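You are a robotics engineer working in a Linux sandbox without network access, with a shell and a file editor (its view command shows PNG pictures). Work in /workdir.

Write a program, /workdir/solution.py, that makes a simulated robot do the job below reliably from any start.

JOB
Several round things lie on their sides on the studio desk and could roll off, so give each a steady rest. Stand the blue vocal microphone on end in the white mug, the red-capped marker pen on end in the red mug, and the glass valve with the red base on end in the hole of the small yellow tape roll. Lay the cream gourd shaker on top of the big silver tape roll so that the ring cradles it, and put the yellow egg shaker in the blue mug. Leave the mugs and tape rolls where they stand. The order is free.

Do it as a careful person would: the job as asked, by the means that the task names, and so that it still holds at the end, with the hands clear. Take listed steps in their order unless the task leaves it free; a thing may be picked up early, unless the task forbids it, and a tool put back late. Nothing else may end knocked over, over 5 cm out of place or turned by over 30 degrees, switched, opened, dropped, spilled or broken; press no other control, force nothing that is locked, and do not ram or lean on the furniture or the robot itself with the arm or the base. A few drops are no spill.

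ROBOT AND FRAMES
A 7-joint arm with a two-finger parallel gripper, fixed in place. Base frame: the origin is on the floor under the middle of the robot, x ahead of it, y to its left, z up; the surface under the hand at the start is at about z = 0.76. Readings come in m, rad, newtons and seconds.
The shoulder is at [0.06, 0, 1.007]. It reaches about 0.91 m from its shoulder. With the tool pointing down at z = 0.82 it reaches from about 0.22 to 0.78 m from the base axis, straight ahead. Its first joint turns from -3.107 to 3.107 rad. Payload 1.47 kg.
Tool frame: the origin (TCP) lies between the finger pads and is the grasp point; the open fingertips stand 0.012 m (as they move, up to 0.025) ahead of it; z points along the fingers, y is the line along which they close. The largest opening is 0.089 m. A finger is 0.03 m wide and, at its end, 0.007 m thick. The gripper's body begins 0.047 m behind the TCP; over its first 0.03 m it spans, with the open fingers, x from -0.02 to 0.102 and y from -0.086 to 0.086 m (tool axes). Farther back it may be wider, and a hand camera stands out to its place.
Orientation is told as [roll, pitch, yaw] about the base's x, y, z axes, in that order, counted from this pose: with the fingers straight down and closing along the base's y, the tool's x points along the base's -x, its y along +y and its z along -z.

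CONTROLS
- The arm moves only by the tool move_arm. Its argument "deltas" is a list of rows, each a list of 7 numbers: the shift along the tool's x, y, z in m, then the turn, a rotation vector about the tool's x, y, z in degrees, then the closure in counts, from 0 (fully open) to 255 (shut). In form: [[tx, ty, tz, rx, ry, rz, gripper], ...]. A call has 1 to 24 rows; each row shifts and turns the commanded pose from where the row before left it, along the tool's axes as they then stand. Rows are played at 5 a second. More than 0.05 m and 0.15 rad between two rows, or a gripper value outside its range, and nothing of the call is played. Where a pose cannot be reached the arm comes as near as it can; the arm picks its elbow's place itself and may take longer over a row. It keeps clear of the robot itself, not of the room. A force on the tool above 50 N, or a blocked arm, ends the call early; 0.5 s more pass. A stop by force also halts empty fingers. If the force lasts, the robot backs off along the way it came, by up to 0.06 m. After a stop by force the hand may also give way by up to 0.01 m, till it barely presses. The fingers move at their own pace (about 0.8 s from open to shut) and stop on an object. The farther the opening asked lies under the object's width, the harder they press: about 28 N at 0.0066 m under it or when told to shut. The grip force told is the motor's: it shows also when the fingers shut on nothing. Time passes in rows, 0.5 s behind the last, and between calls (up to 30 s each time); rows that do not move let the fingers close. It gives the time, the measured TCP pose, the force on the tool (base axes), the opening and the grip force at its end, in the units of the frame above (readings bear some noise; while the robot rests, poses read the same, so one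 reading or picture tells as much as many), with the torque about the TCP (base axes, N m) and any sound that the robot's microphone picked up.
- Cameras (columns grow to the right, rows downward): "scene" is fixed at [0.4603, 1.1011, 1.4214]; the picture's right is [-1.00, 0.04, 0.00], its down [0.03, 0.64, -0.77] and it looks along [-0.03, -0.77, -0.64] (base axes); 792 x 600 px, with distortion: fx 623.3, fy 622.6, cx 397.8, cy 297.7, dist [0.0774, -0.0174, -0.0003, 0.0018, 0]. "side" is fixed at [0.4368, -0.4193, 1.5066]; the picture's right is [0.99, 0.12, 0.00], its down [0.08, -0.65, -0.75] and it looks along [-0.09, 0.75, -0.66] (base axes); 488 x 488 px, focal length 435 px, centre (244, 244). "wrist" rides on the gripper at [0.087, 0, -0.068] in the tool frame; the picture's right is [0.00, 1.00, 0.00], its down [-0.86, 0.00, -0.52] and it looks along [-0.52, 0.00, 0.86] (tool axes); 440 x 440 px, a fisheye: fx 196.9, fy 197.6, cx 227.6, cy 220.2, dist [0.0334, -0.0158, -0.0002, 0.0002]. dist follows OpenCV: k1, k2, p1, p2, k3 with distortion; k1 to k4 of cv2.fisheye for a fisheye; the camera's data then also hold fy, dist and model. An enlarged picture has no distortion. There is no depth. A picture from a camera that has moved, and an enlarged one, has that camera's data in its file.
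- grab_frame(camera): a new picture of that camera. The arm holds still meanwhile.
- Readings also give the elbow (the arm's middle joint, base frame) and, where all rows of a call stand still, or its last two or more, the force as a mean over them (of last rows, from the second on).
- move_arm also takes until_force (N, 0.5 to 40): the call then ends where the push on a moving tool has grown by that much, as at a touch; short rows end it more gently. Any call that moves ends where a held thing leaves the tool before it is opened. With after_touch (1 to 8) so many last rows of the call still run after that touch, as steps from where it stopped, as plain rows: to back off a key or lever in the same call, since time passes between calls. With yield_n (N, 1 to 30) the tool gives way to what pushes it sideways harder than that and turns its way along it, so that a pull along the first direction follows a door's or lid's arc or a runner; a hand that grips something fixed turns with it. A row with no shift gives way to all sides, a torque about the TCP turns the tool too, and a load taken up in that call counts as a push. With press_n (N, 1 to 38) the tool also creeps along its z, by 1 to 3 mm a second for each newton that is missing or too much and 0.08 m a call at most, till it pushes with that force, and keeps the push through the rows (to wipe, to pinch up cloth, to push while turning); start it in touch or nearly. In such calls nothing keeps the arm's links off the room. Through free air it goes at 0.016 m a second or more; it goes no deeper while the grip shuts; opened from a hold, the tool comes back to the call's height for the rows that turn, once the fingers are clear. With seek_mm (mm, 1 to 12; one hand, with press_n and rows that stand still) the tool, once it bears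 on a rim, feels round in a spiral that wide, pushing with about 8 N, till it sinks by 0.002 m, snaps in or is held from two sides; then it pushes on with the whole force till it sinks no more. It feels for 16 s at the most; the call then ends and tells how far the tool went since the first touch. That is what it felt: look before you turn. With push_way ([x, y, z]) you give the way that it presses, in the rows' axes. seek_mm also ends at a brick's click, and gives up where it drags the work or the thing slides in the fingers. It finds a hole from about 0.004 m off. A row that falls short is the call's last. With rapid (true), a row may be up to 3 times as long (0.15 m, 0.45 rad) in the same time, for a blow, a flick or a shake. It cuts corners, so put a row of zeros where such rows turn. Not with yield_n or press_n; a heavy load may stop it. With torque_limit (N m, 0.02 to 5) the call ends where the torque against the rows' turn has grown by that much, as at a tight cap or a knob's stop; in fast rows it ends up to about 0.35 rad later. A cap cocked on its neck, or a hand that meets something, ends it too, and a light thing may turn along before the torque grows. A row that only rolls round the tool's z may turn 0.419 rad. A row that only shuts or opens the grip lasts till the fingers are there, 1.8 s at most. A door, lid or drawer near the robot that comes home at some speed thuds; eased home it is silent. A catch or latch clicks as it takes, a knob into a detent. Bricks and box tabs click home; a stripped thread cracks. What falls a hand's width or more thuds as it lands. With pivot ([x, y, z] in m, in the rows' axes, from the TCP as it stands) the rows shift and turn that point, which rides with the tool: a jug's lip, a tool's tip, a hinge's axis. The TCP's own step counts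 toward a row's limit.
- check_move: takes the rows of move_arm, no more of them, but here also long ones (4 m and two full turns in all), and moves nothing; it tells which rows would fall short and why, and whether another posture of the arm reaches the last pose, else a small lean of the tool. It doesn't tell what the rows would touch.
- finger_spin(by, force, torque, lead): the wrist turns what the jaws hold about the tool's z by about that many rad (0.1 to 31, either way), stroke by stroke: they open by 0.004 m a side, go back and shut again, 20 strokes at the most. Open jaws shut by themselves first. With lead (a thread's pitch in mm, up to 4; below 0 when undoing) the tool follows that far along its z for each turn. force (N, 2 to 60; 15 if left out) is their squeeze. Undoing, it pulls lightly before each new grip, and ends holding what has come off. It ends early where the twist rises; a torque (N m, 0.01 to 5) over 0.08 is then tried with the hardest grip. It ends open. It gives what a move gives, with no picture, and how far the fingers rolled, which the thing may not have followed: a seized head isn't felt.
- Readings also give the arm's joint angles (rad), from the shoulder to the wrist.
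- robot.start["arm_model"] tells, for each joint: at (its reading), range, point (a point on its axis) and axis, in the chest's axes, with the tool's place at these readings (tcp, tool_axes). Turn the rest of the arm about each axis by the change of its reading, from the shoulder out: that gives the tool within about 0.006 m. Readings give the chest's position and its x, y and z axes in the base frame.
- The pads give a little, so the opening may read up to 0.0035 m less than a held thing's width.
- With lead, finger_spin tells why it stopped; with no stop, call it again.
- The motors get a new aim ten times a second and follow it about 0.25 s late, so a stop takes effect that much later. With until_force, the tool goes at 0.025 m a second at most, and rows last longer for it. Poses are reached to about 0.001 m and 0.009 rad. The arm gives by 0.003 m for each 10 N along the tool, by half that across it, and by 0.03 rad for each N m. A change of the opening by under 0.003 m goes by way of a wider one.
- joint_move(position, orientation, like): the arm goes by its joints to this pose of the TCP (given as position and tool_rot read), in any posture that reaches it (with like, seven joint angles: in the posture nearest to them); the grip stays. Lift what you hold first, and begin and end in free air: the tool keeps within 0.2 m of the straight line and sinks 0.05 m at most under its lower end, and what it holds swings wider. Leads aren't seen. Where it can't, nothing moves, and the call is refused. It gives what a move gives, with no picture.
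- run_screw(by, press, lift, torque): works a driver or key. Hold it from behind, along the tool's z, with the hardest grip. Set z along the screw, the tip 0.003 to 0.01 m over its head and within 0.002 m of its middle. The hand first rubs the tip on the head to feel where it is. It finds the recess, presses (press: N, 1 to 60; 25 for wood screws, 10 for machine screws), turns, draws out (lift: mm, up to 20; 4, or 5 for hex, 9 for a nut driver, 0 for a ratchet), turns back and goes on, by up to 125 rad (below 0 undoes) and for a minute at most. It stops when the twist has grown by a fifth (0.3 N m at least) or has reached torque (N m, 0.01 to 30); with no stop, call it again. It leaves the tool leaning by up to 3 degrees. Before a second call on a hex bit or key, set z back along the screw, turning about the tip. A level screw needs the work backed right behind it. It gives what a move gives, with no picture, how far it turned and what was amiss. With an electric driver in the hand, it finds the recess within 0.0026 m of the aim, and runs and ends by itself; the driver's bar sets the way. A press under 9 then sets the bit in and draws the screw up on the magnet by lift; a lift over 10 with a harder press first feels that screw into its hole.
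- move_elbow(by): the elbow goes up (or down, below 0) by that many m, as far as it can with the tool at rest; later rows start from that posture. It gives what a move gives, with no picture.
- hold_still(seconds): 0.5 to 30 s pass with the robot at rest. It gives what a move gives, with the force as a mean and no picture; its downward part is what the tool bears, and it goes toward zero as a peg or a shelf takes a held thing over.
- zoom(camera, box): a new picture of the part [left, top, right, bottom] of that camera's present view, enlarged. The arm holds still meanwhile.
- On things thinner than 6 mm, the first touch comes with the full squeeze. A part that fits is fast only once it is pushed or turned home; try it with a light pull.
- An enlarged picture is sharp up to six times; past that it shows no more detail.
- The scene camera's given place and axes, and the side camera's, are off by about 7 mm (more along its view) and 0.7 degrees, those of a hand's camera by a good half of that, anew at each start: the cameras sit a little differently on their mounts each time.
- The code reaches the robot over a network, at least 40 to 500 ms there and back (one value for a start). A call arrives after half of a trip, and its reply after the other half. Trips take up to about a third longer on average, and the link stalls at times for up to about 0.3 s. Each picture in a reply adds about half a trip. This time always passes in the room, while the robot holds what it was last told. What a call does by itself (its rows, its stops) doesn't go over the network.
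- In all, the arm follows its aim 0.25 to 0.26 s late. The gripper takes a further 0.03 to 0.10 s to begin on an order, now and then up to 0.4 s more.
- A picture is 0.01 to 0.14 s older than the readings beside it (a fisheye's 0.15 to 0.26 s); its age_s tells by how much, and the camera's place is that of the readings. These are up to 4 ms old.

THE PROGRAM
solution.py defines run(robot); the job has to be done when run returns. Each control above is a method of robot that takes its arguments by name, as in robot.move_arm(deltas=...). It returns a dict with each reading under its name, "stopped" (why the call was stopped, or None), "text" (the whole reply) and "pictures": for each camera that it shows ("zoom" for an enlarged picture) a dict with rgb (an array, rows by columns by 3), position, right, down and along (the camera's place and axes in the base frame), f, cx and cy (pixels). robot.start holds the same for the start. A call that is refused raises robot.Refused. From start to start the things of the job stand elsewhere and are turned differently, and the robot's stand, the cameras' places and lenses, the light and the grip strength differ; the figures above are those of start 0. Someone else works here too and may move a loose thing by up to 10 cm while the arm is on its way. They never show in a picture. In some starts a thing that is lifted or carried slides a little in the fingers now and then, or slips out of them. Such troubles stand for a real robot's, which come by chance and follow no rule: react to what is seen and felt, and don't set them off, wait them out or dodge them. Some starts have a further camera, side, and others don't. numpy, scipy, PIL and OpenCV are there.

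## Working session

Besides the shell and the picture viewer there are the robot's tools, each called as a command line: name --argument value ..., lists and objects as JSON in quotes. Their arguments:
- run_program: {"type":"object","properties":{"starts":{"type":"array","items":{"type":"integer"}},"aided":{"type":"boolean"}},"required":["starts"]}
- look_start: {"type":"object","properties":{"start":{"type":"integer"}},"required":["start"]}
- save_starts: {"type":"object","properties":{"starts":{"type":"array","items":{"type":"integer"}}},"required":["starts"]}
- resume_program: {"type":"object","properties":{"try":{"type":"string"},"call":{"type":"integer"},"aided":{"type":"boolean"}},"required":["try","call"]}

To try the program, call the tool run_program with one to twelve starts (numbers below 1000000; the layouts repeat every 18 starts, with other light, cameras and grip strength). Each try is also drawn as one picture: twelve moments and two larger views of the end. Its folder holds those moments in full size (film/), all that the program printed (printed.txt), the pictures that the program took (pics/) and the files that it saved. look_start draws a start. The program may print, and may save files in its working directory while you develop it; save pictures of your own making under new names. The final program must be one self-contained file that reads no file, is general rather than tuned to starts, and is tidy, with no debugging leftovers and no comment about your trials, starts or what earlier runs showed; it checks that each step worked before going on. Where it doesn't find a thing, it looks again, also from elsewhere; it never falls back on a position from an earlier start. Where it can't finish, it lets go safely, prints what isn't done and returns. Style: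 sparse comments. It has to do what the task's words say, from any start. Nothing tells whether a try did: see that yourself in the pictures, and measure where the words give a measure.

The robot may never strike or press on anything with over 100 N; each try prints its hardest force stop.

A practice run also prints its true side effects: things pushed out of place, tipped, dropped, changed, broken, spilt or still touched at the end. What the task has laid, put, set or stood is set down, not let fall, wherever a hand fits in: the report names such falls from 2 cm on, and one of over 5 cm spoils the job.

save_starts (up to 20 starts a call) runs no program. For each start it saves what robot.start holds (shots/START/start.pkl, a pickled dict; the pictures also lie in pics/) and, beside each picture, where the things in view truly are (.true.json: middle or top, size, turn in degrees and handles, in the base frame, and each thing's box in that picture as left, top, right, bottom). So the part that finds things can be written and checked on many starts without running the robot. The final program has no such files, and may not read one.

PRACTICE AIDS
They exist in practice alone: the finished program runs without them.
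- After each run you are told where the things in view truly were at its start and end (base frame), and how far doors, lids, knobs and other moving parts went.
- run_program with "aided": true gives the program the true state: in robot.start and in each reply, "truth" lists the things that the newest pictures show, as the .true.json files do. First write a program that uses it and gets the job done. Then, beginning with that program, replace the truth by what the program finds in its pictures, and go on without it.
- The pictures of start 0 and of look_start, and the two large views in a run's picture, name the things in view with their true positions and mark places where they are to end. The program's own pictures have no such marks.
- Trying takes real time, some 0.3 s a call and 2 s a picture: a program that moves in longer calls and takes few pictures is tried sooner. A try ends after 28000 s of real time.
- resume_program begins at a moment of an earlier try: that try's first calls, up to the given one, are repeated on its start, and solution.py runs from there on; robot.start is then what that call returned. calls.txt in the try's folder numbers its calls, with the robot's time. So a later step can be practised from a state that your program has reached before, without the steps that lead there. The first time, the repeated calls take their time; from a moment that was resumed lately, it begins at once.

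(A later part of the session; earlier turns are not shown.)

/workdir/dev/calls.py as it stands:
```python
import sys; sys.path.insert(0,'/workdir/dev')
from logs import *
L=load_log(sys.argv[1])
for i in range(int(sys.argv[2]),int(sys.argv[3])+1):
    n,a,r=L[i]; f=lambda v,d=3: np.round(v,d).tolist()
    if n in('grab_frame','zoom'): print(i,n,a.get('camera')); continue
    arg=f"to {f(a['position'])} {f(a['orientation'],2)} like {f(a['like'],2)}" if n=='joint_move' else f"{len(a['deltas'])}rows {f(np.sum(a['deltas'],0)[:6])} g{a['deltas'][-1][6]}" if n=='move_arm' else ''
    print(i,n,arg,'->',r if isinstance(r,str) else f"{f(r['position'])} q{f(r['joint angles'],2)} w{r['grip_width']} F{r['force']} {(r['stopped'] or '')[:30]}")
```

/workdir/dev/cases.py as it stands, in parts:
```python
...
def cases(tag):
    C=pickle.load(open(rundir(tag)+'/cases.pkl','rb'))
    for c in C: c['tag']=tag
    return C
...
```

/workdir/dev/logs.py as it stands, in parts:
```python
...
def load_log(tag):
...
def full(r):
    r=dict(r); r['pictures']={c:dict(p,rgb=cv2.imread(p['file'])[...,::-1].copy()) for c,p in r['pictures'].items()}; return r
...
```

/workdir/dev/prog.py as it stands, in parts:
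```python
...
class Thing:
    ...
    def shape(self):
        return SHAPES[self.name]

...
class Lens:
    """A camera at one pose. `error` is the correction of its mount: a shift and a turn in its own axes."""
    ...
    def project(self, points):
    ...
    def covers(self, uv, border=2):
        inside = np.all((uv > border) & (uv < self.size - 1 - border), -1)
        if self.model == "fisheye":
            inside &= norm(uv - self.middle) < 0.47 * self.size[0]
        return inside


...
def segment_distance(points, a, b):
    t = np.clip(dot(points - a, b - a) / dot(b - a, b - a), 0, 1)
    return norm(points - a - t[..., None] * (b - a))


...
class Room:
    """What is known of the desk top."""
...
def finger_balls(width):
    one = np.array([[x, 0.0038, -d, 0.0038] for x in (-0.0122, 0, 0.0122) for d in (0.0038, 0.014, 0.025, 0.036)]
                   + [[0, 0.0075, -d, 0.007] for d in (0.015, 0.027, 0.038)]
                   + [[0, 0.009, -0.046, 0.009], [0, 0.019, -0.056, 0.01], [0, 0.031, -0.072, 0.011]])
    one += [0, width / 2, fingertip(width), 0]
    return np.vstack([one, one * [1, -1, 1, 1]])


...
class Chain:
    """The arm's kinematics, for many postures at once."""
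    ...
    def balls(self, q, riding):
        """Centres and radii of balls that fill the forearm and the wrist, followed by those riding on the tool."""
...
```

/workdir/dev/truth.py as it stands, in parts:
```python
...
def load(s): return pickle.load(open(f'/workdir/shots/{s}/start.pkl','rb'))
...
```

View /workdir/runs/018_start29/film.png

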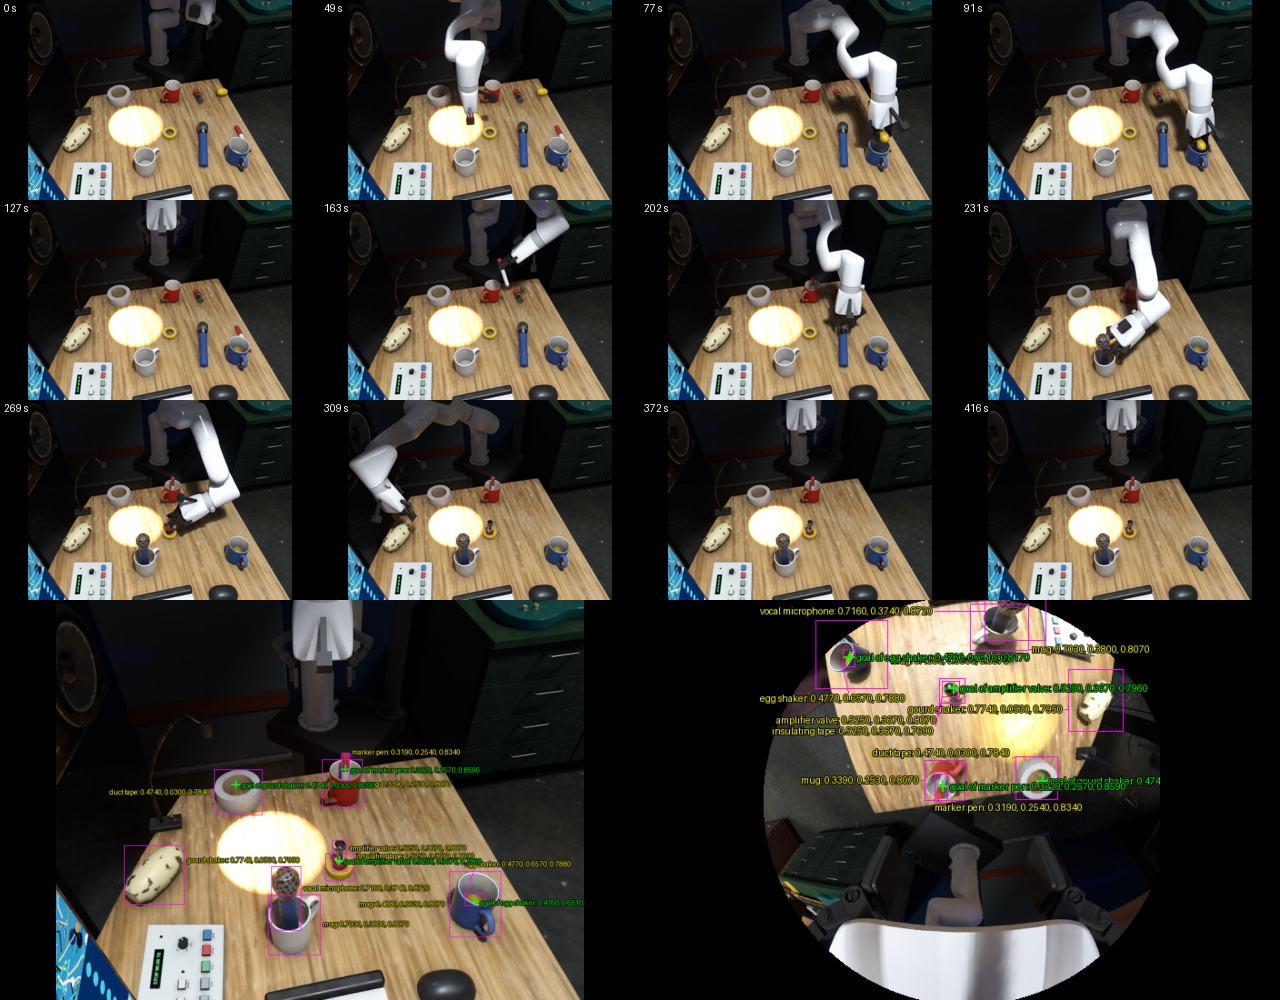

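```bash
cd /workdir; python dev/calls.py 018_start29 44 54 | cut -c1-330; ls runs/018_start29/film; cat src/d_room.py
```

```text
44 zoom side
45 move_arm 1rows [0, 0, 0, 0, 0, 0] g0 -> [0.474, 0.645, 0.92] q[0.99, 0.94, 0.01, 0.88, 0.01, 1.01, -0.06] w0.0887 F[-0.4, -0.2, 0.2] 
46 joint_move to [0.742, 0.172, 0.995] [-0.31, 0.15, -2.8] like [0.13, 0.88, 0.01, 0.72, 0.33, 1.47, -0.25] -> [0.743, 0.171, 0.995] q[0.11, 0.88, 0.04, 0.72, 0.31, 1.46, -0.25] w0.0887 F[-0.6, -0.5, 0.2] 
47 joint_move to [0.743, 0.02, 0.863] [-0.42, 0.0, -3.05] like [-0.11, 0.98, 0.01, 0.9, 0.41, 1.37, -0.3] -> [0.742, 0.093, 0.922] q[-0.0, 0.88, 0.04, 0.91, 0.35, 1.38, -0.27] w0.0887 F[0.3, -0.2, 0.0] the arm was blocked (hand on s
48 hold_still  -> [0.742, 0.093, 0.922] q[-0.0, 0.88, 0.04, 0.91, 0.35, 1.38, -0.28] w0.0887 F[1.0, 1.1, 0.4] 
49 joint_move to [0.445, 0.27, 1.18] [-0.0, 0.0, -2.53] like [0.61, 0.05, 0.0, 1.36, -0.0, 1.73, 0.0] -> [0.445, 0.27, 1.179] q[0.47, 0.05, 0.15, 1.37, -0.01, 1.72, 0.0] w0.0887 F[0.2, -0.8, -0.3] 
50 hold_still  -> [0.445, 0.27, 1.18] q[0.47, 0.05, 0.15, 1.37, -0.01, 1.72, 0.0] w0.0887 F[0.7, 0.6, 0.6] 
51 grab_frame wrist
52 move_arm 1rows [0, 0, 0, 0, 0, 0] g0 -> [0.445, 0.27, 1.181] q[0.47, 0.05, 0.15, 1.36, -0.01, 1.72, 0.0] w0.0887 F[0.1, 1.1, 0.6] 
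53 joint_move to [0.743, 0.02, 0.863] [-0.42, 0.0, -3.05] like [-0.11, 0.98, 0.01, 0.9, 0.41, 1.37, -0.3] -> [0.722, 0.082, 0.918] q[-0.03, 0.87, 0.06, 0.93, 0.31, 1.44, -0.25] w0.0887 F[-0.9, -0.3, -0.5] the arm was blocked; the comma
54 hold_still  -> [0.723, 0.081, 0.918] q[-0.03, 0.87, 0.06, 0.92, 0.31, 1.44, -0.24] w0.0887 F[0.9, -0.4, 1.0] 
00_0s.png
01_49s.png
02_77s.png
03_91s.png
04_127s.png
05_163s.png
06_202s.png
07_231s.png
08_269s.png
09_309s.png
10_372s.png
11_416s.png
# ---------------------------------------------------------------- the desk and what stands on it

# The gooseneck lamp and the end of the desk that it is clamped to, measured from the foot of its neck.
LAMP_FOOT = np.array([[0.042, -0.018], [0.042, 0.02], [-0.03, 0.02], [-0.03, -0.018]])
DESK_END = np.array([[0.74, 0.112], [0.042, 0.112], [-0.024, -0.019], [-0.075, -0.144], [-0.2, -0.52],
                     [0.74, -0.52]])
LAMP_NECK = np.array([[0.03, 0, 0.015], [0, 0, 0.02], [0.011, -0.003, 0.16], [0.034, -0.01, 0.23],
                      [0.075, -0.022, 0.305], [0.115, -0.033, 0.335], [0.15, -0.043, 0.32], [0.151, -0.043, 0.29]])
LAMP_SPOT = np.array([0.2, -0.06, 0.0])
CELL = 0.005
MAP_LOW, MAP_HIGH = np.array([-0.4, -1.0]), np.array([1.3, 1.2])
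CLUTTER_HEIGHT = 0.055


def wood_map(pictures):
    """The desk's plane from above: 1 where the pictures show wood, -1 where not, 0 where they don't tell."""
    xy = grid(MAP_LOW, MAP_HIGH, CELL)
    points = np.concatenate([xy, np.full(xy.shape[:2] + (1,), DESK)], -1)
    total, count = np.zeros(xy.shape[:2]), np.zeros(xy.shape[:2])
    for picture in pictures:
        uv = picture.project(points)
        seen = picture.shows(points, uv)
        brightest = cv2.remap(picture.rgb.min(-1), uv.astype(np.float32), None, cv2.INTER_LINEAR)
        weight = seen * ramp(brightest, 225, 190)
        total += weight * (2 * picture.colour(uv, WOOD) - 1)
        count += weight
    return (total / np.maximum(count, 0.5)).astype(np.float32)


def find_lamp(wood):
    """The place and the axes of the gooseneck lamp, or None."""
    def best_fit(stride, yaws):
        cell, chart = stride * CELL, cv2.blur(wood, (stride, stride))[::stride, ::stride]
        half = int(0.9 / cell)
        offsets = cell * grid([-half] * 2, [half + 1] * 2, 1)
        fits = []
        for yaw in yaws:
            axes = turn(yaw * UP)[:2, :2]
            top, foot = (cv2.fillPoly(np.zeros(offsets.shape[:2], np.float32), [np.round(
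                16 * (outline @ axes.T / cell + half))[:, ::-1].astype(np.int32)], 1, shift=4)
                for outline in (DESK_END, LAMP_FOOT))
            edge, beyond = (cv2.blur(top, (int(size / cell) | 1,) * 2) for size in (0.07, 0.4))
            pattern = (top - edge - 0.3 * beyond * (1 - top)) * (offsets @ axes[:, 1] > -0.35) * (1 - foot)
            pattern -= 0.8 * foot * top
            scores = cv2.filter2D(chart, -1, pattern / np.abs(pattern).sum(), borderType=cv2.BORDER_CONSTANT)
            place = MAP_LOW + cell * np.array(np.unravel_index(np.argmax(scores), scores.shape))
            fits.append((scores.max(), yaw, *place))
        return max(fits)

    _, yaw, _, _ = best_fit(3, np.radians(np.arange(0, 360, 3)))
    score, yaw, x, y = best_fit(1, yaw + np.radians(np.arange(-3, 3.1, 0.75)))
    return (np.array([x, y, DESK]), turn(yaw * UP)) if score > 0.35 else None


def find_handle(mug, pictures):
    """The direction in which a mug's handle points: it shows as a narrow arc that differs from both its sides."""
    ways = heading(np.radians(np.arange(0, 360, 4)))[:, None]
    angles = np.radians(np.linspace(-55, 80, 10))[:, None]
    points = mug.centre + (0.045 + 0.026 * np.cos(angles)) * ways + (0.051 + 0.027 * np.sin(angles)) * UP
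    tangents = np.gradient(points, axis=1)
    scores = np.zeros(len(ways))
    for picture in pictures:
        across = 0.01 * unit(np.cross(tangents, points - picture.position))
        uv = picture.project(points)
        middle, left, right = (cv2.remap(picture.rgb, picture.project(points + k * across).astype(np.float32), None,
                                         cv2.INTER_LINEAR) for k in (0, 1, -1))
        ridge = np.sqrt(np.maximum(dot(middle - left, middle - right), 0)) / (norm(middle + left + right) / 3 + 30)
        glaze = picture.colour(uv, mug.shape.key) + 1 - picture.colour(uv, WOOD)
        scores += np.mean((glaze * ramp(ridge, 0.03, 0.3) - 0.3) * picture.shows(points, uv), 1)
    return ways[np.argmax(scores + 0.5 * (np.roll(scores, 1) + np.roll(scores, -1))), 0]


def segment_distance(points, a, b):
    t = np.clip(dot(points - a, b - a) / dot(b - a, b - a), 0, 1)
    return norm(points - a - t[..., None] * (b - a))


def box_distance(across, along):
    return np.hypot(np.maximum(across, 0), np.maximum(along, 0)) + np.minimum(np.maximum(across, along), 0)


def thing_distance(points, thing):
    shape = thing.shape
    s = dot(points - thing.centre, thing.axis)
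    r = norm(points - thing.point(s))
    along = np.maximum(shape.foot - s, s - shape.top)
    if shape.hollow:
        return box_distance(np.maximum(shape.bore - r, r - shape.radius), along)
    return box_distance(r - shape.radius_at(np.clip(s, shape.foot + 0.001, shape.top - 0.001)), along)


class Room:
    """What is known of the desk top."""

    def __init__(self):
        self.things, self.handles = {}, {}
        self.lamp = self.clutter = self.inland = None

    def map_clutter(self, wood):
        """Notes the desk's extent, and whatever else than the job's things covers it."""
        def disc(size):
            return cv2.getStructuringElement(cv2.MORPH_ELLIPSE, (size, size))

        solid = cv2.morphologyEx((wood > 0.2).astype(np.uint8), cv2.MORPH_OPEN, disc(7))
        outlines, _ = cv2.findContours(solid, cv2.RETR_EXTERNAL, cv2.CHAIN_APPROX_SIMPLE)
        top = cv2.fillPoly(np.zeros_like(solid), [cv2.convexHull(max(outlines, key=cv2.contourArea))], 1)
        covered = (wood < -0.4) & (cv2.erode(top, disc(5)) > 0)
        xy = grid(MAP_LOW, MAP_HIGH, CELL)
        for thing in self.things.values():
            shape = thing.shape
            points = np.concatenate([xy, np.full(xy.shape[:2] + (1,), thing.centre[2])], -1)
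            covered &= (norm(points - thing.centre) > shape.radius + 0.012 if shape.hollow
                        else thing_distance(points, thing) > 0.008)
        covered = cv2.morphologyEx(covered.astype(np.uint8), cv2.MORPH_CLOSE, disc(3))
        covered = cv2.morphologyEx(covered, cv2.MORPH_OPEN, disc(7))
        self.clutter = CELL * (cv2.distanceTransform(1 - covered, cv2.DIST_L2, 5) - 0.5)
        self.inland = CELL * cv2.distanceTransform(top, cv2.DIST_L2, 5)

    @staticmethod
    def look_up(chart, points):
        i, j = np.moveaxis(np.clip(np.round((points[..., :2] - MAP_LOW) / CELL), 0,
                                   np.array(chart.shape) - 1).astype(int), -1, 0)
        return chart[i, j]

    def distance(self, points, skip=()):
        """From each point to the nearest obstacle, other than the desk top and the things named in `skip`."""
        gaps = [box_distance(norm(level(points) - SHOULDER) - 0.09, points[..., 2] - 1.07)]
        for name, thing in self.things.items():
            if name in skip:
                continue
            gaps.append(thing_distance(points, thing))
            if name in self.handles:
                grip = thing.centre + 0.056 * self.handles[name]
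                gaps.append(segment_distance(points, grip + 0.035 * UP, grip + 0.065 * UP) - 0.021)
        if self.clutter is not None:
            gaps.append(box_distance(self.look_up(self.clutter, points), points[..., 2] - DESK - CLUTTER_HEIGHT))
        if self.lamp is not None:
            local = (points - self.lamp[0]) @ self.lamp[1]
            gaps += [segment_distance(local, a, b) - 0.018 - 0.025 * b[2] for a, b in zip(LAMP_NECK, LAMP_NECK[1:])]
            gaps.append(local @ [0.93, -0.37, 0] + 0.13)   # the loudspeaker stands behind the desk
        return np.min(gaps, 0)

    def hides(self, eye, points, name):
        """Which of the points lie behind other things than the named one."""
        hidden = np.zeros(len(points), bool)
        ray = points - eye
        for thing in self.things.values():
            shape = thing.shape
            if thing.name == name:
                continue
            if shape.hollow:
                start = level(eye - thing.centre)
                a, b = dot(level(ray), ray) + 1e-12, ray @ start
                root = b * b - a * (start @ start - shape.radius ** 2)
                for t in ((-b - np.sqrt(np.abs(root))) / a, (-b + np.sqrt(np.abs(root))) / a):
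                    hidden |= (root > 0) & (t > 0) & (t < 1) & (eye[2] + t * ray[:, 2] < DESK + shape.top)
            else:
                radius = shape.radius_at(0.0)
                hidden |= rod_hides(thing.point(shape.foot + radius), thing.point(shape.top - radius), radius, eye, ray)
        return hidden


def rod_hides(a, b, radius, eye, ray):
    """Which of the rays from the eye pass through a rod with round ends."""
    across = (b - a) - (ray @ (b - a) / dot(ray, ray))[:, None] * ray
    nearest = a - eye + np.clip(across @ (eye - a) / (dot(across, across) + 1e-12), 0, 1)[:, None] * (b - a)
    t = dot(nearest, ray) / dot(ray, ray)
    return (t > 0) & (t < 1) & (norm(nearest - t[:, None] * ray) < radius)
```

```bash
cd /workdir; cat src/e_body.py; cat dev/calls.py; cat dev/guard.py
```

```text
# ---------------------------------------------------------------- the robot's body

WIDEST = 0.0887
PAD_HALF, PAD_LENGTH = 0.015, 0.038
CAMERA = np.array([0.087, 0.0, -0.068])
HAND_BALLS = np.array(
    [[0, y, -0.067, 0.02] for y in (-0.03, 0, 0.03)] + [[0, y, -0.095, 0.027] for y in (-0.024, 0.024)]
    + [[0, y, -0.13, 0.036] for y in (-0.014, 0.014)] + [[0, 0, z, 0.041] for z in (-0.17, -0.21, -0.25)]
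    + [[-0.039, 0, z, 0.021] for z in (-0.092, -0.108)] + [[0, -0.042, -0.162, 0.015]]
    + [[0.06, 0, -0.105, 0.012], [0.09, 0, -0.078, 0.022]])
# Along the forearm from the wrist, along the wrist's hinge, and radius.
FOREARM_BALLS = np.array([[0, 0.022, 0.043], [0, -0.046, 0.043], [-0.055, -0.062, 0.031], [-0.1, -0.048, 0.031],
                          [-0.145, -0.008, 0.047], [-0.19, 0, 0.046], [-0.24, 0, 0.046], [-0.29, 0, 0.05]])


def fingertip(width):
    """How far the fingertips stand ahead of the TCP at this opening."""
    return np.sqrt(0.055 ** 2 - (width / 2 - 0.009) ** 2) - 0.03


def finger_balls(width):
    one = np.array([[x, 0.0038, -d, 0.0038] for x in (-0.0122, 0, 0.0122) for d in (0.0038, 0.014, 0.025, 0.036)]
                   + [[0, 0.0075, -d, 0.007] for d in (0.015, 0.027, 0.038)]
                   + [[0, 0.009, -0.046, 0.009], [0, 0.019, -0.056, 0.01], [0, 0.031, -0.072, 0.011]])
    one += [0, width / 2, fingertip(width), 0]
    return np.vstack([one, one * [1, -1, 1, 1]])


def thing_balls(thing):
    shape = thing.shape
    inset = min(shape.radius, 0.012)
    s = np.linspace(shape.foot + inset, shape.top - inset, 10)
    return np.column_stack([thing.point(s), shape.radius_at(s)])


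def hand_hides(p, R, width, eye, points):
    """Which of the points the hand covers for this eye."""
    tip, y = fingertip(width), width / 2
    boxes = [((-0.021, -0.052, -0.1), (0.021, 0.052, -0.045)), ((-0.057, -0.052, -0.3), (0.04, 0.052, -0.08))]
    for side in (1, -1):
        boxes += [((-0.017, side * y, tip - 0.05), (0.017, side * (y + 0.016), tip + 0.001)),
                  ((-0.014, side * (y - 0.003), tip - 0.09), (0.014, side * (y + 0.042), tip - 0.04))]
    eye, points = (eye - p) @ R, (points - p) @ R
    if norm(eye) > 0.2:
        boxes.append(((0.04, -0.015, -0.12), (0.11, 0.015, -0.06)))
    hidden = np.zeros(len(points), bool)
    for box in np.array(boxes):
        t = (box[:, None] - eye) / (points - eye + 1e-12)
        first, last = t.min(0).max(-1), t.max(0).min(-1)
        hidden |= (first < last) & (first > 0) & (first < 1)
    return hidden


class Chain:
    """The arm's kinematics, for many postures at once."""

    def __init__(self, start):
        model, chest = start["arm_model"], np.array(start["chest position"])
        self.at, self.axes = np.array(model["at"]), unit(model["axis"])
        self.low, self.high = np.array(model["range"]).T + [[0.08], [-0.08]]
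        self.low[3] = 0.6   # short of a straight elbow
        self.points, self.tcp = model["point"] + chest, model["tcp"] + chest
        self.tool = Rotation.from_matrix(np.transpose(model["tool_axes"])).as_matrix()
        self.skews = np.cross(np.eye(3), self.axes[:, None])

    def forward(self, q):
        """The TCP, the tool's axes, and a point and the axis of each joint."""
        R, shift = np.tile(np.eye(3), (len(q), 1, 1)), 0
        points, axes = np.empty((2, len(q), 7, 3))
        for i, (angle, skew) in enumerate(zip((q - self.at).T[..., None, None], self.skews)):
            points[:, i], axes[:, i] = R @ self.points[i] + shift, R @ self.axes[i]
            R = R @ (np.eye(3) + np.sin(angle) * skew + (1 - np.cos(angle)) * (skew @ skew))
            shift = points[:, i] - R @ self.points[i]
        return R @ self.tcp + shift, R @ self.tool, points, axes

    def inverse(self, p, R, near=None):
        """Postures with the elbow up that reach the poses, and which of them do."""
        if near is None:
            wrist = p - 0.25 * R[:, :, 2]
            q = np.tile([0, 0.2, 0, 1.6, 0, 1.3, 0.0], (len(p), 1))
            q[:, 0] = np.arctan2(wrist[:, 1], wrist[:, 0] - 0.06)
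            seeded = self.forward(q)[1]
            q[:, 6] = np.arctan2(dot(R[:, :, 0], seeded[:, :, 1]) - dot(R[:, :, 1], seeded[:, :, 0]),
                                 dot(R[:, :, 0], seeded[:, :, 0]) + dot(R[:, :, 1], seeded[:, :, 1]))
        else:
            q = np.array(near)
        for _ in range(30 if near is None else 10):
            tcp, tool, points, axes = self.forward(q)
            miss = np.hstack([p - tcp, 0.3 * Rotation.from_matrix(R @ tool.swapaxes(1, 2)).as_rotvec()])
            columns = np.concatenate([np.cross(axes, tcp[:, None] - points), 0.3 * axes], 2)
            rows = columns.swapaxes(1, 2)
            drift = (-0.15 * q * np.eye(7)[2] * (near is None))[..., None]
            step = (drift + columns @ np.linalg.solve(rows @ columns + 2e-4 * np.eye(6),
                                                      miss[..., None] - rows @ drift))[..., 0]
            q = q + step / np.maximum(1, np.abs(step).max(1, keepdims=True) / 0.3)
            q[:, :6] = np.clip(q[:, :6], self.low[:6], self.high[:6])
        if near is None:
            q[:, 6] = (q[:, 6] + np.pi) % (2 * np.pi) - np.pi
        return q, (norm(miss) < 0.002) & (q[:, 6] > self.low[6]) & (q[:, 6] < self.high[6]) & (q[:, 5] < 2.65)

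    @staticmethod
    def strain(q):
        """A cost for postures that leave the arm little freedom."""
        return (2 * ramp(q[:, 3], 1.0, 0.6) ** 2 + ramp(q[:, 3], 2.7, 3.1) + 2 * ramp(np.abs(q[:, 6]), 2.5, 3.0)
                + ramp(q[:, 5], 0.45, 0.0) + ramp(q[:, 5], 2.3, 2.7) + ramp(np.abs(q[:, 4]), 1.6, 2.6)
                + ramp(np.abs(q[:, 2]), 0.3, 1.3))

    def balls(self, q, riding):
        """Centres and radii of balls that fill the forearm and the wrist, followed by those riding on the tool."""
        tcp, tool, points, axes = self.forward(q)
        wrist = points[:, 5, None]
        forearm = wrist + FOREARM_BALLS[:, :2] @ axes[:, 4:6]
        cover = (wrist + tcp[:, None] - [[0.26], [0.2]] * tool[:, None, :, 2]) / 2 + 0.012 * axes[:, 5, None]
        centres = np.concatenate([forearm, cover, points[:, 3, None],
                                  tcp[:, None] + riding[:, :3] @ tool.swapaxes(1, 2)], 1)
        return centres, np.concatenate([FOREARM_BALLS[:, 2], [0.043, 0.04, 0.06], riding[:, 3]])


import sys; sys.path.insert(0,'/workdir/dev')
from logs import *
L=load_log(sys.argv[1])
for i in range(int(sys.argv[2]),int(sys.argv[3])+1):
    n,a,r=L[i]; f=lambda v,d=3: np.round(v,d).tolist()
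    if n in('grab_frame','zoom'): print(i,n,a.get('camera')); continue
    arg=f"to {f(a['position'])} {f(a['orientation'],2)} like {f(a['like'],2)}" if n=='joint_move' else f"{len(a['deltas'])}rows {f(np.sum(a['deltas'],0)[:6])} g{a['deltas'][-1][6]}" if n=='move_arm' else ''
    print(i,n,arg,'->',r if isinstance(r,str) else f"{f(r['position'])} q{f(r['joint angles'],2)} w{r['grip_width']} F{r['force']} {(r['stopped'] or '')[:30]}")
import time,signal,pickle
class Overdue(BaseException): pass
class Guard:
    """Development wrapper: ends a try that takes too long or makes too many calls, and logs replies."""
    def __init__(s,robot,seconds=900,calls=700):
        s._r=robot; s._t=time.time(); s._n=0; s._lim=(seconds,calls); s.start=robot.start; s.Refused=robot.Refused; s.last=robot.start
        s.log=[('start',{},s.slim(robot.start))]; s.waited=0
        try:
            def boom(*a): raise Overdue('alarm')
            signal.signal(signal.SIGALRM,boom); signal.alarm(int(seconds)+60)
        except Exception as e: print('no alarm',e)
    @staticmethod
    def slim(r):
        r=dict(r); r['pictures']={c:{k:v for k,v in p.items() if k!='rgb'} for c,p in r.get('pictures',{}).items()}; return r
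    def save(s): pickle.dump(s.log,open('log.pkl','wb'))
    def __getattr__(s,name):
        f=getattr(s._r,name)
        def call(**k):
            s._n+=1; t=time.time()
            if t-s._t>s._lim[0] or s._n>s._lim[1]: raise Overdue(f'{s._n} calls {time.time()-s._t:.0f}s')
            try: s.last=f(**k)
            except s.Refused as e:
                s.log.append((name,k,str(e))); print('REFUSED',name,e); raise
            s.waited+=time.time()-t
            s.log.append((name,k,s.slim(s.last))); return s.last
        return call
```

```bash
cd /workdir; export OPENBLAS_NUM_THREADS=1; python dev/calls.py 018_start29 162 170 | cut -c1-300; python - <<'E'
import sys,pickle; sys.path.insert(0,'dev')
import numpy as np, prog as P, cv2
from logs import *
L=load_log('018_start29')
C=pickle.load(open('runs/018_start29/cases.pkl','rb'))
lamp=C[-1]['lamp']; print(lamp[0], np.degrees(np.arctan2(lamp[1][1,0],lamp[1][0,0])))
ch=P.Chain(L[0][2]); room=P.Room(); room.lamp=lamp
print(np.round(lamp[0]+P.LAMP_NECK@lamp[1].T,3))
for i in (47,53,164,170,186,192):
    q=np.array(L[i][2]['joint angles'])
    c,r=ch.balls(q[None],np.vstack([P.HAND_BALLS,P.finger_balls(0.0887)])); c=c[0]
    loc=(c-lamp[0])@lamp[1]
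    g=np.array([P.segment_distance(loc,a,b)-r for a,b in zip(P.LAMP_NECK,P.LAMP_NECK[1:])])
    s,b=np.unravel_index(g.argmin(),g.shape); print(i,'seg',s,'ball',b,round(g.min(),4),np.round(loc[b],3), np.round(L[i][2]['position'],3))
print([t for t in L[0][2]['truth'] if 'lamp' in t['name']])
E
ls runs/018_start29/pics | head -30
```

```text
162 grab_frame wrist
163 move_arm 1rows [0, 0, 0, 0, 0, 0] g0 -> [0.445, 0.27, 1.18] q[0.59, 0.05, 0.02, 1.36, -0.0, 1.72, 0.0] w0.0889 F[0.1, 0.0, 0.6] 
164 joint_move to [0.743, 0.02, 0.863] [-0.42, 0.0, -3.05] like [-0.11, 0.98, 0.01, 0.9, 0.41, 1.37, -0.3] -> [0.729, 0.083, 0.905] q[-0.03, 0.91, 0.04, 0.89, 0.36, 1.44, -0.27] w0.0889 F[-0.3, -1.4, 0.7] the arm was blocked (hand on s
165 hold_still  -> [0.73, 0.083, 0.905] q[-0.03, 0.92, 0.03, 0.89, 0.36, 1.44, -0.27] w0.0889 F[1.0, -0.5, -0.1] 
166 joint_move to [0.445, 0.27, 1.18] [-0.0, 0.0, -2.53] like [0.61, 0.05, 0.0, 1.36, -0.0, 1.73, 0.0] -> [0.444, 0.27, 1.18] q[0.47, 0.05, 0.15, 1.36, -0.01, 1.73, 0.0] w0.0889 F[1.1, 0.2, 0.4] 
167 hold_still  -> [0.444, 0.27, 1.18] q[0.47, 0.06, 0.15, 1.36, -0.01, 1.73, 0.0] w0.0889 F[-0.5, 0.5, -0.3] 
168 grab_frame wrist
169 move_arm 1rows [0, 0, 0, 0, 0, 0] g0 -> [0.444, 0.27, 1.18] q[0.47, 0.06, 0.15, 1.36, -0.01, 1.73, 0.0] w0.0889 F[0.2, -0.5, 0.1] 
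170 joint_move to [0.743, 0.02, 0.863] [-0.42, 0.0, -3.05] like [-0.11, 0.98, 0.01, 0.9, 0.41, 1.37, -0.3] -> [0.739, 0.092, 0.9] q[-0.03, 0.92, 0.06, 0.9, 0.36, 1.39, -0.26] w0.0889 F[-0.1, -0.4, -0.6] the arm was blocked (hand on s
[ 0.63 -0.06  0.76] 134.25
[[ 0.609 -0.039  0.775]
 [ 0.63  -0.06   0.78 ]
 [ 0.624 -0.05   0.92 ]
 [ 0.613 -0.029  0.99 ]
 [ 0.593  0.009  1.065]
 [ 0.573  0.045  1.095]
 [ 0.556  0.077  1.08 ]
 [ 0.555  0.078  1.05 ]]
47 seg 4 ball 4 0.0635 [0.111 0.033 0.424] [0.742 0.093 0.922]
53 seg 4 ball 4 0.0706 [0.106 0.041 0.426] [0.722 0.082 0.918]
164 seg 4 ball 4 0.0574 [0.1   0.037 0.411] [0.729 0.083 0.905]
170 seg 4 ball 4 0.0504 [0.102 0.033 0.405] [0.739 0.092 0.9  ]
186 seg 4 ball 4 0.0621 [0.1   0.04  0.414] [0.728 0.072 0.904]
192 seg 4 ball 4 0.0639 [0.102 0.041 0.416] [0.726 0.07  0.904]
[]
000_scene.json
000_scene.png
000_side.json
000_side.png
000_wrist.json
000_wrist.png
004_wrist.json
004_wrist.png
008_wrist.json
008_wrist.png
011_wrist.json
011_wrist.png
015_wrist.json
015_wrist.png
019_wrist.json
019_wrist.png
024_wrist.json
024_wrist.png
025_scene.json
025_scene.png
036_wrist.json
036_wrist.png
037_zoom.json
037_zoom.png
038_zoom.json
038_zoom.png
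045_wrist.json
045_wrist.png
046_scene.json
046_scene.png
```

View /workdir/runs/018_start29/film/09_309s.png

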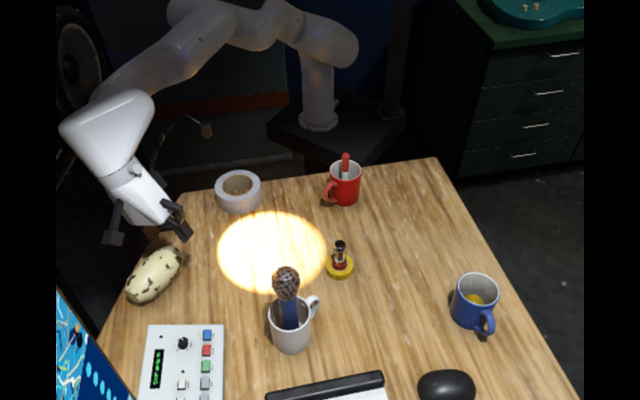

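```bash
cd /workdir; python - <<'E'
import cv2,numpy as np
d='runs/018_start29/pics/'
ims=[cv2.imread(d+n) for n in ('000_side.png','008_wrist.png','011_wrist.png')]
ims=[cv2.resize(i,(620,620),interpolation=cv2.INTER_CUBIC) for i in ims]
ims=[np.clip(255*(i/255.)**0.6,0,255).astype(np.uint8) for i in ims]
cv2.imwrite('v/a.png',np.hstack(ims))
E
```

```text
(no output)
```

View /workdir/v/a.png

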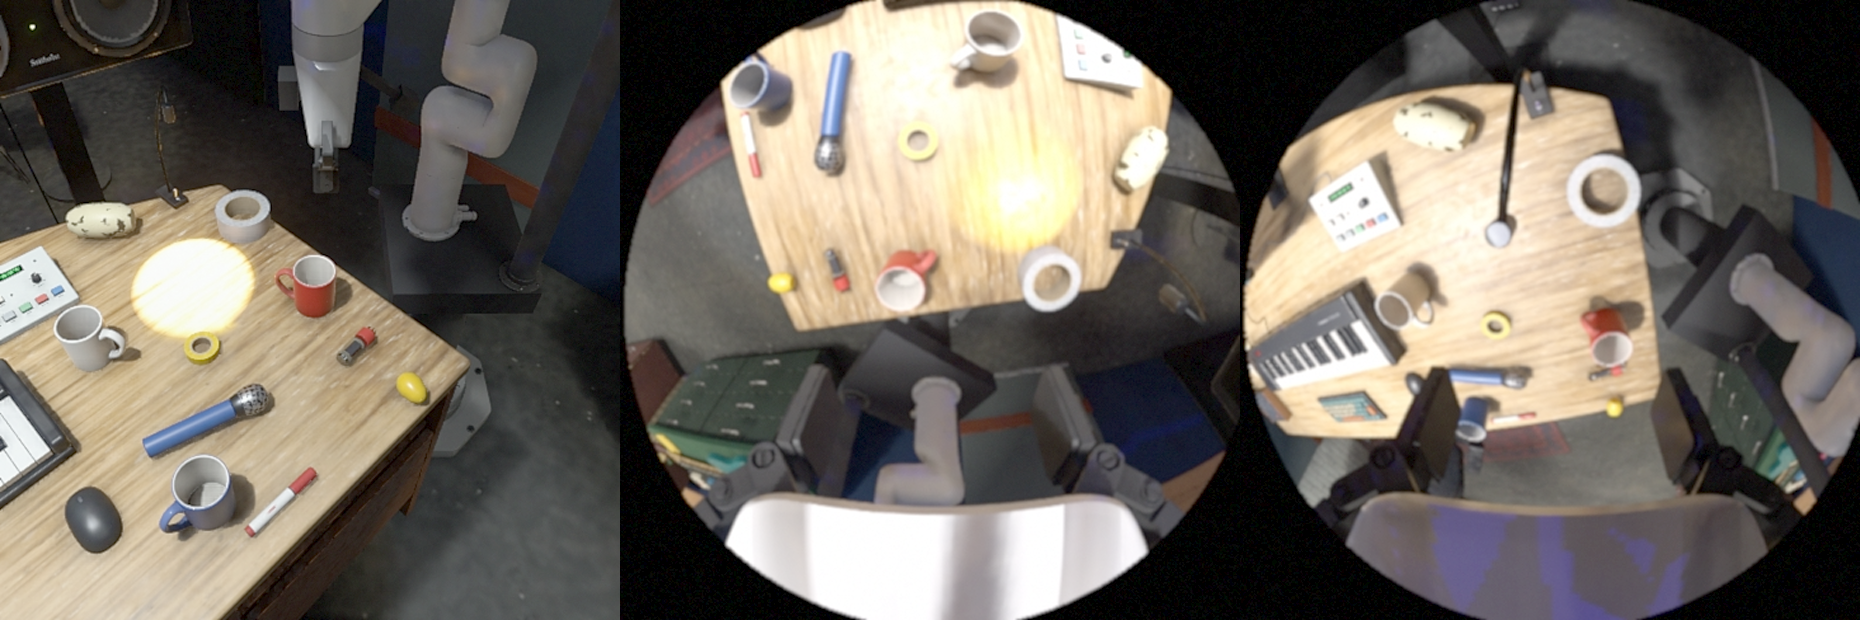

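```bash
cd /workdir; export OPENBLAS_NUM_THREADS=1; sed -n 1,75p src/c_vision.py; cat dev/logs.py; ls dev
```

```text
# ---------------------------------------------------------------- pictures

class Lens:
    """A camera at one pose. `error` is the correction of its mount: a shift and a turn in its own axes."""

    def __init__(self, data, error):
        self.told = np.array(data["position"], float)
        self.told_axes = Rotation.from_matrix([data["right"], data["down"], data["along"]]).as_matrix()
        self.focal = np.array([data["f"], data.get("fy", data["f"])])
        self.middle = np.array([data["cx"], data["cy"]])
        self.size = np.array(data["rgb"].shape[1::-1])
        self.dist, self.model, self.error = data.get("dist"), data.get("model"), error

    @property
    def position(self):
        return self.told + self.error[:3] @ self.told_axes

    def project(self, points):
        axes = turn(self.error[3:]).T @ self.told_axes
        x, y, z = np.moveaxis((points - self.position) @ axes.T, -1, 0)
        if self.model == "fisheye":
            r = np.hypot(x, y) + 1e-12
            angle = np.arctan2(r, z)
            gain = angle * np.polyval([*self.dist[::-1], 1], np.minimum(angle, 1.5) ** 2) / r
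            x, y = x * gain, y * gain
        else:
            x, y = x / np.maximum(z, 1e-3), y / np.maximum(z, 1e-3)
            if self.dist is not None:
                k1, k2, p1, p2, k3 = self.dist
                r2 = np.minimum(x * x + y * y, 1.5)
                gain = np.polyval([k3, k2, k1, 1], r2)
                x, y = (x * gain + 2 * p1 * x * y + p2 * (r2 + 2 * x * x),
                        y * gain + 2 * p2 * x * y + p1 * (r2 + 2 * y * y))
        return np.stack([x, y], -1) * self.focal + self.middle - 0.5

    def covers(self, uv, border=2):
        inside = np.all((uv > border) & (uv < self.size - 1 - border), -1)
        if self.model == "fisheye":
            inside &= norm(uv - self.middle) < 0.47 * self.size[0]
        return inside


def colour_maps(rgb):
    """How well each pixel fits each of COLOURS."""
    hue, sat, val = cv2.split(cv2.cvtColor(rgb / 255, cv2.COLOR_RGB2HSV))
    hue = (hue + 60) % 360 - 60
    lit = ramp(val, 0.04, 0.1)
    glare = ramp(val, 0.85, 0.97)
    warm = ramp(hue, 14, 22) * ramp(hue, 75, 65)
    maps = {
        "any": np.ones_like(hue),
        "red": ramp(hue, -35, -20) * ramp(hue - 6 * glare, 21, 13) * ramp(sat + 0.15 * glare, 0.25, 0.5) * lit,
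        "blue": ramp(hue, 190, 208) * ramp(hue, 275, 245) * ramp(sat + 0.15 * glare, 0.1, 0.3) * lit,
        "yellow": warm * ramp(hue + 20 * sat, 49, 55) * ramp(sat + 0.15 * glare, 0.42, 0.6) * lit,
        "cream": np.maximum(ramp(hue, 37, 45) * ramp(hue, 110, 80) * ramp(sat, 0.03, 0.1), glare)
        * ramp(sat - 0.15 * glare, 0.5, 0.36) * ramp(val, 0.12, 0.3),
        "white": ramp(sat - 0.15 * glare, 0.3, 0.15) * ramp(val, 0.2, 0.4),
        "grey": ramp(sat, 0.38, 0.22) * lit,
        "dark": np.maximum(ramp(val, 0.55, 0.35), ramp(sat, 0.33, 0.2)) * ramp(sat * val, 0.3, 0.18),
        "card": np.maximum(warm * ramp(sat, 0.1, 0.22), ramp(val, 0.2, 0.1)),
        "wood": np.maximum(warm * ramp(sat, 0.14, 0.27) * ramp(val, 0.1, 0.22), glare * ramp(hue, 120, 80)),
    }
    cool = ramp(rgb[..., 2] / (rgb[..., 0] + 1), 0.8, 0.95) * ramp(val, 0.42, 0.3) * ramp(val, 0.06, 0.14)
    maps["navy"] = np.maximum(maps["blue"], 0.7 * cool)
    maps["pale"] = ramp(val, 0.18, 0.32) * (1 - np.maximum(maps["navy"], maps["red"]))
    return np.stack([maps[name] for name in COLOURS], -1)


class Picture(Lens):
    def __init__(self, data, error, hides):
        super().__init__(data, error)
        self.rgb = cv2.GaussianBlur(data["rgb"].astype(np.float32), (0, 0), 0.6)
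        self.maps = np.round(255 * colour_maps(self.rgb)).astype(np.uint8)
        self.hides = hides

import sys,pickle,glob,os,cv2,numpy as np,json
sys.path.insert(0,'/workdir/dev')
def rundir(tag): return glob.glob(f'/workdir/runs/{tag}*')[0] if not os.path.isdir(f'/workdir/runs/{tag}') else f'/workdir/runs/{tag}'
def load_log(tag):
    d=rundir(tag); log=pickle.load(open(d+'/log.pkl','rb')); files=sorted(glob.glob(d+'/pics/*.png')); k=0
    for i,(n,a,r) in enumerate(log):
        if isinstance(r,str): continue
        if i==0:
            for c,p in r['pictures'].items(): p['file']=f'{d}/pics/000_{c}.png'
            files=[f for f in files if not os.path.basename(f).startswith('000_')]
        else:
            for c,p in r['pictures'].items(): p['file']=files[k]; k+=1
    return log
def full(r):
    r=dict(r); r['pictures']={c:dict(p,rgb=cv2.imread(p['file'])[...,::-1].copy()) for c,p in r['pictures'].items()}; return r
class End(BaseException): pass
class Replay:
    class Refused(Exception): pass
    def __init__(s,log): s.log=log; s.i=0; s.start=s.last=full(log[0][2])
    def __getattr__(s,name):
        def call(**k):
            s.i+=1
            if s.i>=len(s.log) or s.log[s.i][0]!=name: raise End(f'{s.i} {name}')
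            r=s.log[s.i][2]
            if isinstance(r,str): raise s.Refused(r)
            s.last=full(r); return s.last
        return call
__pycache__
base.py
build.sh
cal.pkl
calls.py
cases.py
draw.py
ed.py
guard.py
harness.py
held.py
i_job_old.py
lamp.py
lg.sh
logs.py
mont.py
phys.py
prog.py
replay.py
rooms.pkl
show1.py
slides.py
stats.py
t_cal.py
t_gauge.py
t_gauge0.py
t_global.py
t_handle.py
t_lamp.py
t_plan.py
t_rest.py
t_scores.py
t_search.py
t_survey.py
truth.py
use_harness.sh
v_gauge.py
v_room.py
widths.py
```

```bash
cd /workdir; python - <<'E'
import cv2,numpy as np
d='runs/018_start29/pics/'
a=cv2.imread(d+'000_scene.png')[:330,:300]; b=cv2.imread(d+'000_side.png')[:220,:260]
a=cv2.resize(a,None,fx=2,fy=2,interpolation=cv2.INTER_CUBIC); b=cv2.resize(b,None,fx=3,fy=3,interpolation=cv2.INTER_CUBIC)
ims=[np.clip(330*(i/255.)**0.5,0,255).astype(np.uint8) for i in (a,b)]
cv2.imwrite('v/a.png',np.hstack(ims))
E
```

```text
(no output)
```

View /workdir/v/a.png

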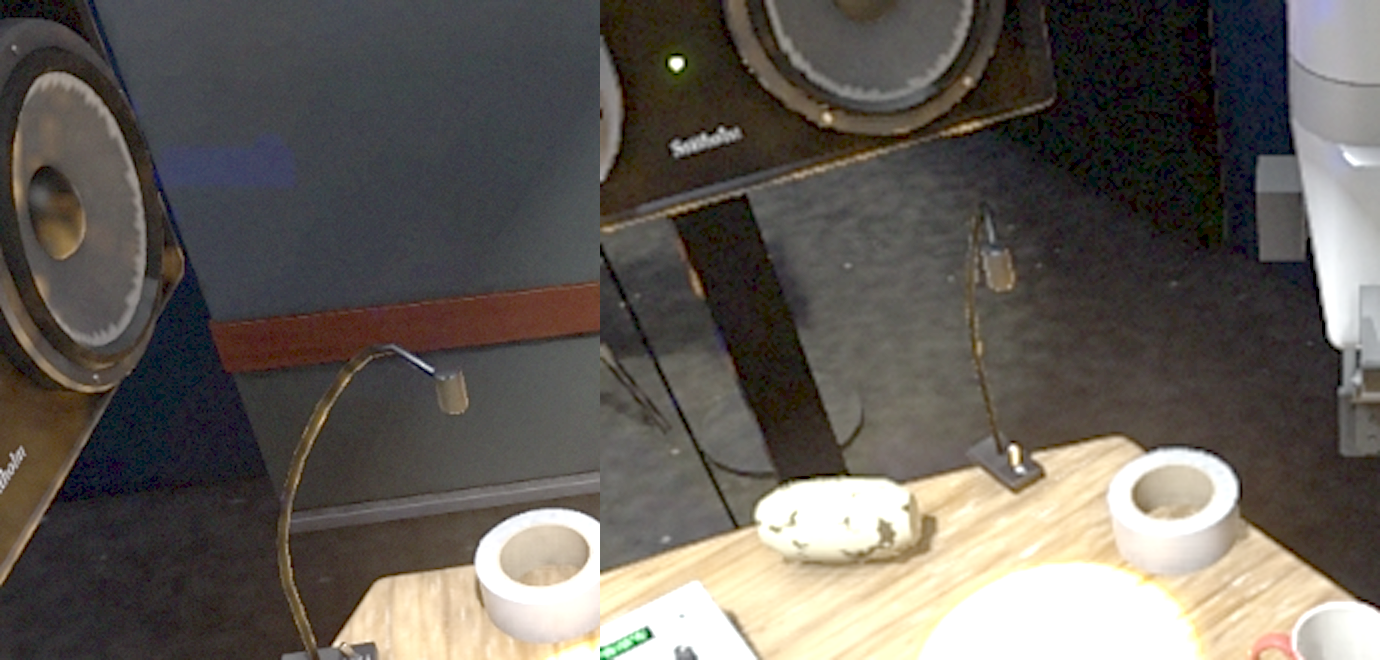

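```bash
cd /workdir; export OPENBLAS_NUM_THREADS=1; python - <<'E'
import sys,pickle; sys.path.insert(0,'dev')
import numpy as np, prog as P, cv2
from logs import *
from scipy.optimize import least_squares
L=load_log('018_start29'); s=full(L[0][2])
C=pickle.load(open('runs/018_start29/cases.pkl','rb')); lamp=C[-1]['lamp']; E=C[-1]['errors']
A=P.Lens(s['pictures']['scene'],E['scene']); B=P.Lens(s['pictures']['side'],E['side'])
for n,a,b in [('screw',(96,377),(826,119)),('screw2',(163,196),(967,81)),('logo',(24,452),(740,130)),('corner',(183,262),(1054,100)),('head',(452,392),(998,270)),('top',(385,346),(985,203))]:
    a=(np.array(a)+.5)/2-.5; b=(np.array(b)-[600,0]+.5)/3-.5
    r=least_squares(lambda p:np.r_[A.project(p)-a,B.project(p)-b],[0.7,-0.1,1.1])
    loc=(r.x-lamp[0])@lamp[1]
    print(n,r.x.round(3),loc.round(3),'plane',round(loc@[0.93,-0.37,0]+0.13,3),r.fun.round(1))
ch=P.Chain(L[0][2])
for i in (47,53,164,170,186,192):
    q=np.array(L[i][2]['joint angles'])
    c,r=ch.balls(q[None],np.vstack([P.HAND_BALLS,P.finger_balls(0.0887)])); c=c[0]
    loc=(c-lamp[0])@lamp[1]; g=loc@[0.93,-0.37,0]+0.13-r; b=g.argmin(); print(i,b,g.min().round(3),c[b].round(3))
E
```

```text
screw [ 0.72  -0.061  1.107] [-0.064 -0.063  0.347] plane 0.094 [ 0.2  0.7  0.3 -1.3]
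screw2 [ 0.605 -0.116  1.144] [-0.023  0.057  0.384] plane 0.088 [  2.5   8.9   3.4 -16.1]
logo [ 0.785 -0.045  1.102] [-0.097 -0.121  0.342] plane 0.085 [-0.1 -0.3 -0.2  0.6]
corner [ 0.567 -0.185  1.063] [-0.045  0.132  0.303] plane 0.039 [ 0.3  0.9  0.4 -1.7]
head [0.573 0.08  1.063] [ 0.14  -0.057  0.303] plane 0.282 [ 0.1  0.2  0.1 -0.3]
top [0.584 0.039 1.09 ] [ 0.103 -0.036  0.33 ] plane 0.239 [-0.1 -0.2 -0.1  0.3]
47 1 0.096 [ 0.668 -0.035  1.139]
53 1 0.086 [ 0.666 -0.046  1.14 ]
164 1 0.081 [ 0.671 -0.049  1.123]
170 1 0.087 [ 0.673 -0.042  1.115]
186 1 0.078 [ 0.668 -0.054  1.127]
192 1 0.079 [ 0.666 -0.054  1.127]
```

```bash
cd /workdir; export OPENBLAS_NUM_THREADS=1; cat > dev/v_speaker.py <<'E'
import sys,pickle,glob,re; sys.path.insert(0,'/workdir/dev')
import numpy as np, prog as P, cv2
from logs import *
seen={}
for f in sorted(glob.glob('/workdir/runs/*/cases.pkl')):
    tag=f.split('/')[-2]; n=int(tag.split('start')[1]); seen[n%18]=tag
tiles=[]
for k in sorted(seen):
    tag=seen[k]; L=pickle.load(open(f'/workdir/runs/{tag}/log.pkl','rb')); C=pickle.load(open(f'/workdir/runs/{tag}/cases.pkl','rb'))
    lamp=C[-1]['lamp']; E=C[-1]['errors']; pics=L[0][2]['pictures']
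    print(tag,lamp[0].round(3),round(np.degrees(np.arctan2(lamp[1][1,0],lamp[1][0,0]))),list(pics),end='; ')
    for cam in ['scene']+(['side'] if 'side' in pics else []):
        im=cv2.imread(f'/workdir/runs/{tag}/pics/000_{cam}.png'); A=P.Lens(dict(pics[cam],rgb=im),E.get(cam,np.zeros(6)))
        im=np.clip(330*(im/255.)**0.5,0,255).astype(np.uint8)
        pts=np.array([[-0.064,-0.063,0.347],[-0.097,-0.121,0.342],[-0.045,0.132,0.303],[0.14,-0.057,0.303]])
        uv=A.project(lamp[0]+pts@lamp[1].T)
        for u in uv: cv2.circle(im,tuple(np.round(u).astype(int)),4,(0,255,0),1)
        c=np.clip(np.round(uv[:3].mean(0)).astype(int),[120,110],np.array(im.shape[1::-1])-[120,110])
        if A.covers(uv[:3]).any():
            t=im[c[1]-110:c[1]+110,c[0]-120:c[0]+120].copy(); cv2.putText(t,tag[4:]+cam[:2],(3,14),0,0.5,(0,255,255),1); tiles.append(t)
while len(tiles)%7: tiles.append(0*tiles[0])
cv2.imwrite('/workdir/v/a.png',np.vstack([np.hstack(tiles[i:i+7]) for i in range(0,len(tiles),7)]))
E
python dev/v_speaker.py
```

```text
018_start36 [ 0.675 -0.025  0.76 ] 134 ['scene', 'wrist', 'side']; 018_start19 [ 0.675 -0.095  0.76 ] 134 ['scene', 'wrist', 'side']; 016_start2 [ 0.41 -0.5   0.76] 90 ['scene', 'wrist', 'side']; 018_start21 [ 0.675 -0.095  0.76 ] 134 ['scene', 'wrist', 'side']; 017_start4 [ 1.    -0.045  0.76 ] 179 ['scene', 'wrist', 'side']; 018_start41 [ 0.41 -0.6   0.76] 90 ['scene', 'wrist', 'side']; 018_start6 [ 0.675 -0.1    0.76 ] 134 ['scene', 'wrist', 'side']; 016_start7 [ 0.745 -0.09   0.76 ] 135 ['scene', 'wrist', 'side']; 017_start8 [ 0.41  -0.595  0.76 ] 90 ['scene', 'wrist', 'side']; 017_start9 [ 0.675 -0.095  0.76 ] 134 ['scene', 'wrist', 'side']; 017_start10 [ 0.705 -0.06   0.76 ] 134 ['scene', 'wrist', 'side']; 018_start29 [ 0.63 -0.06  0.76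] 134 ['scene', 'wrist', 'side']; 018_start12 [ 0.605 -0.025  0.76 ] 134 ['scene', 'wrist', 'side']; 016_start13 [ 0.68 -0.1   0.76] 134 ['scene', 'wrist', 'side']; 018_start50 [ 0.675 -0.095  0.76 ] 134 ['scene', 'wrist', 'side']; 017_start15 [ 0.71 -0.13  0.76] 134 ['scene', 'wrist', 'side']; 018_start16 [ 0.675 -0.095  0.76 ] 134 ['scene', 'wrist', 'side']; 017_start17 [ 0.675 -0.095  0.76 ] 134 ['scene', 'wrist', 'side']; 
```

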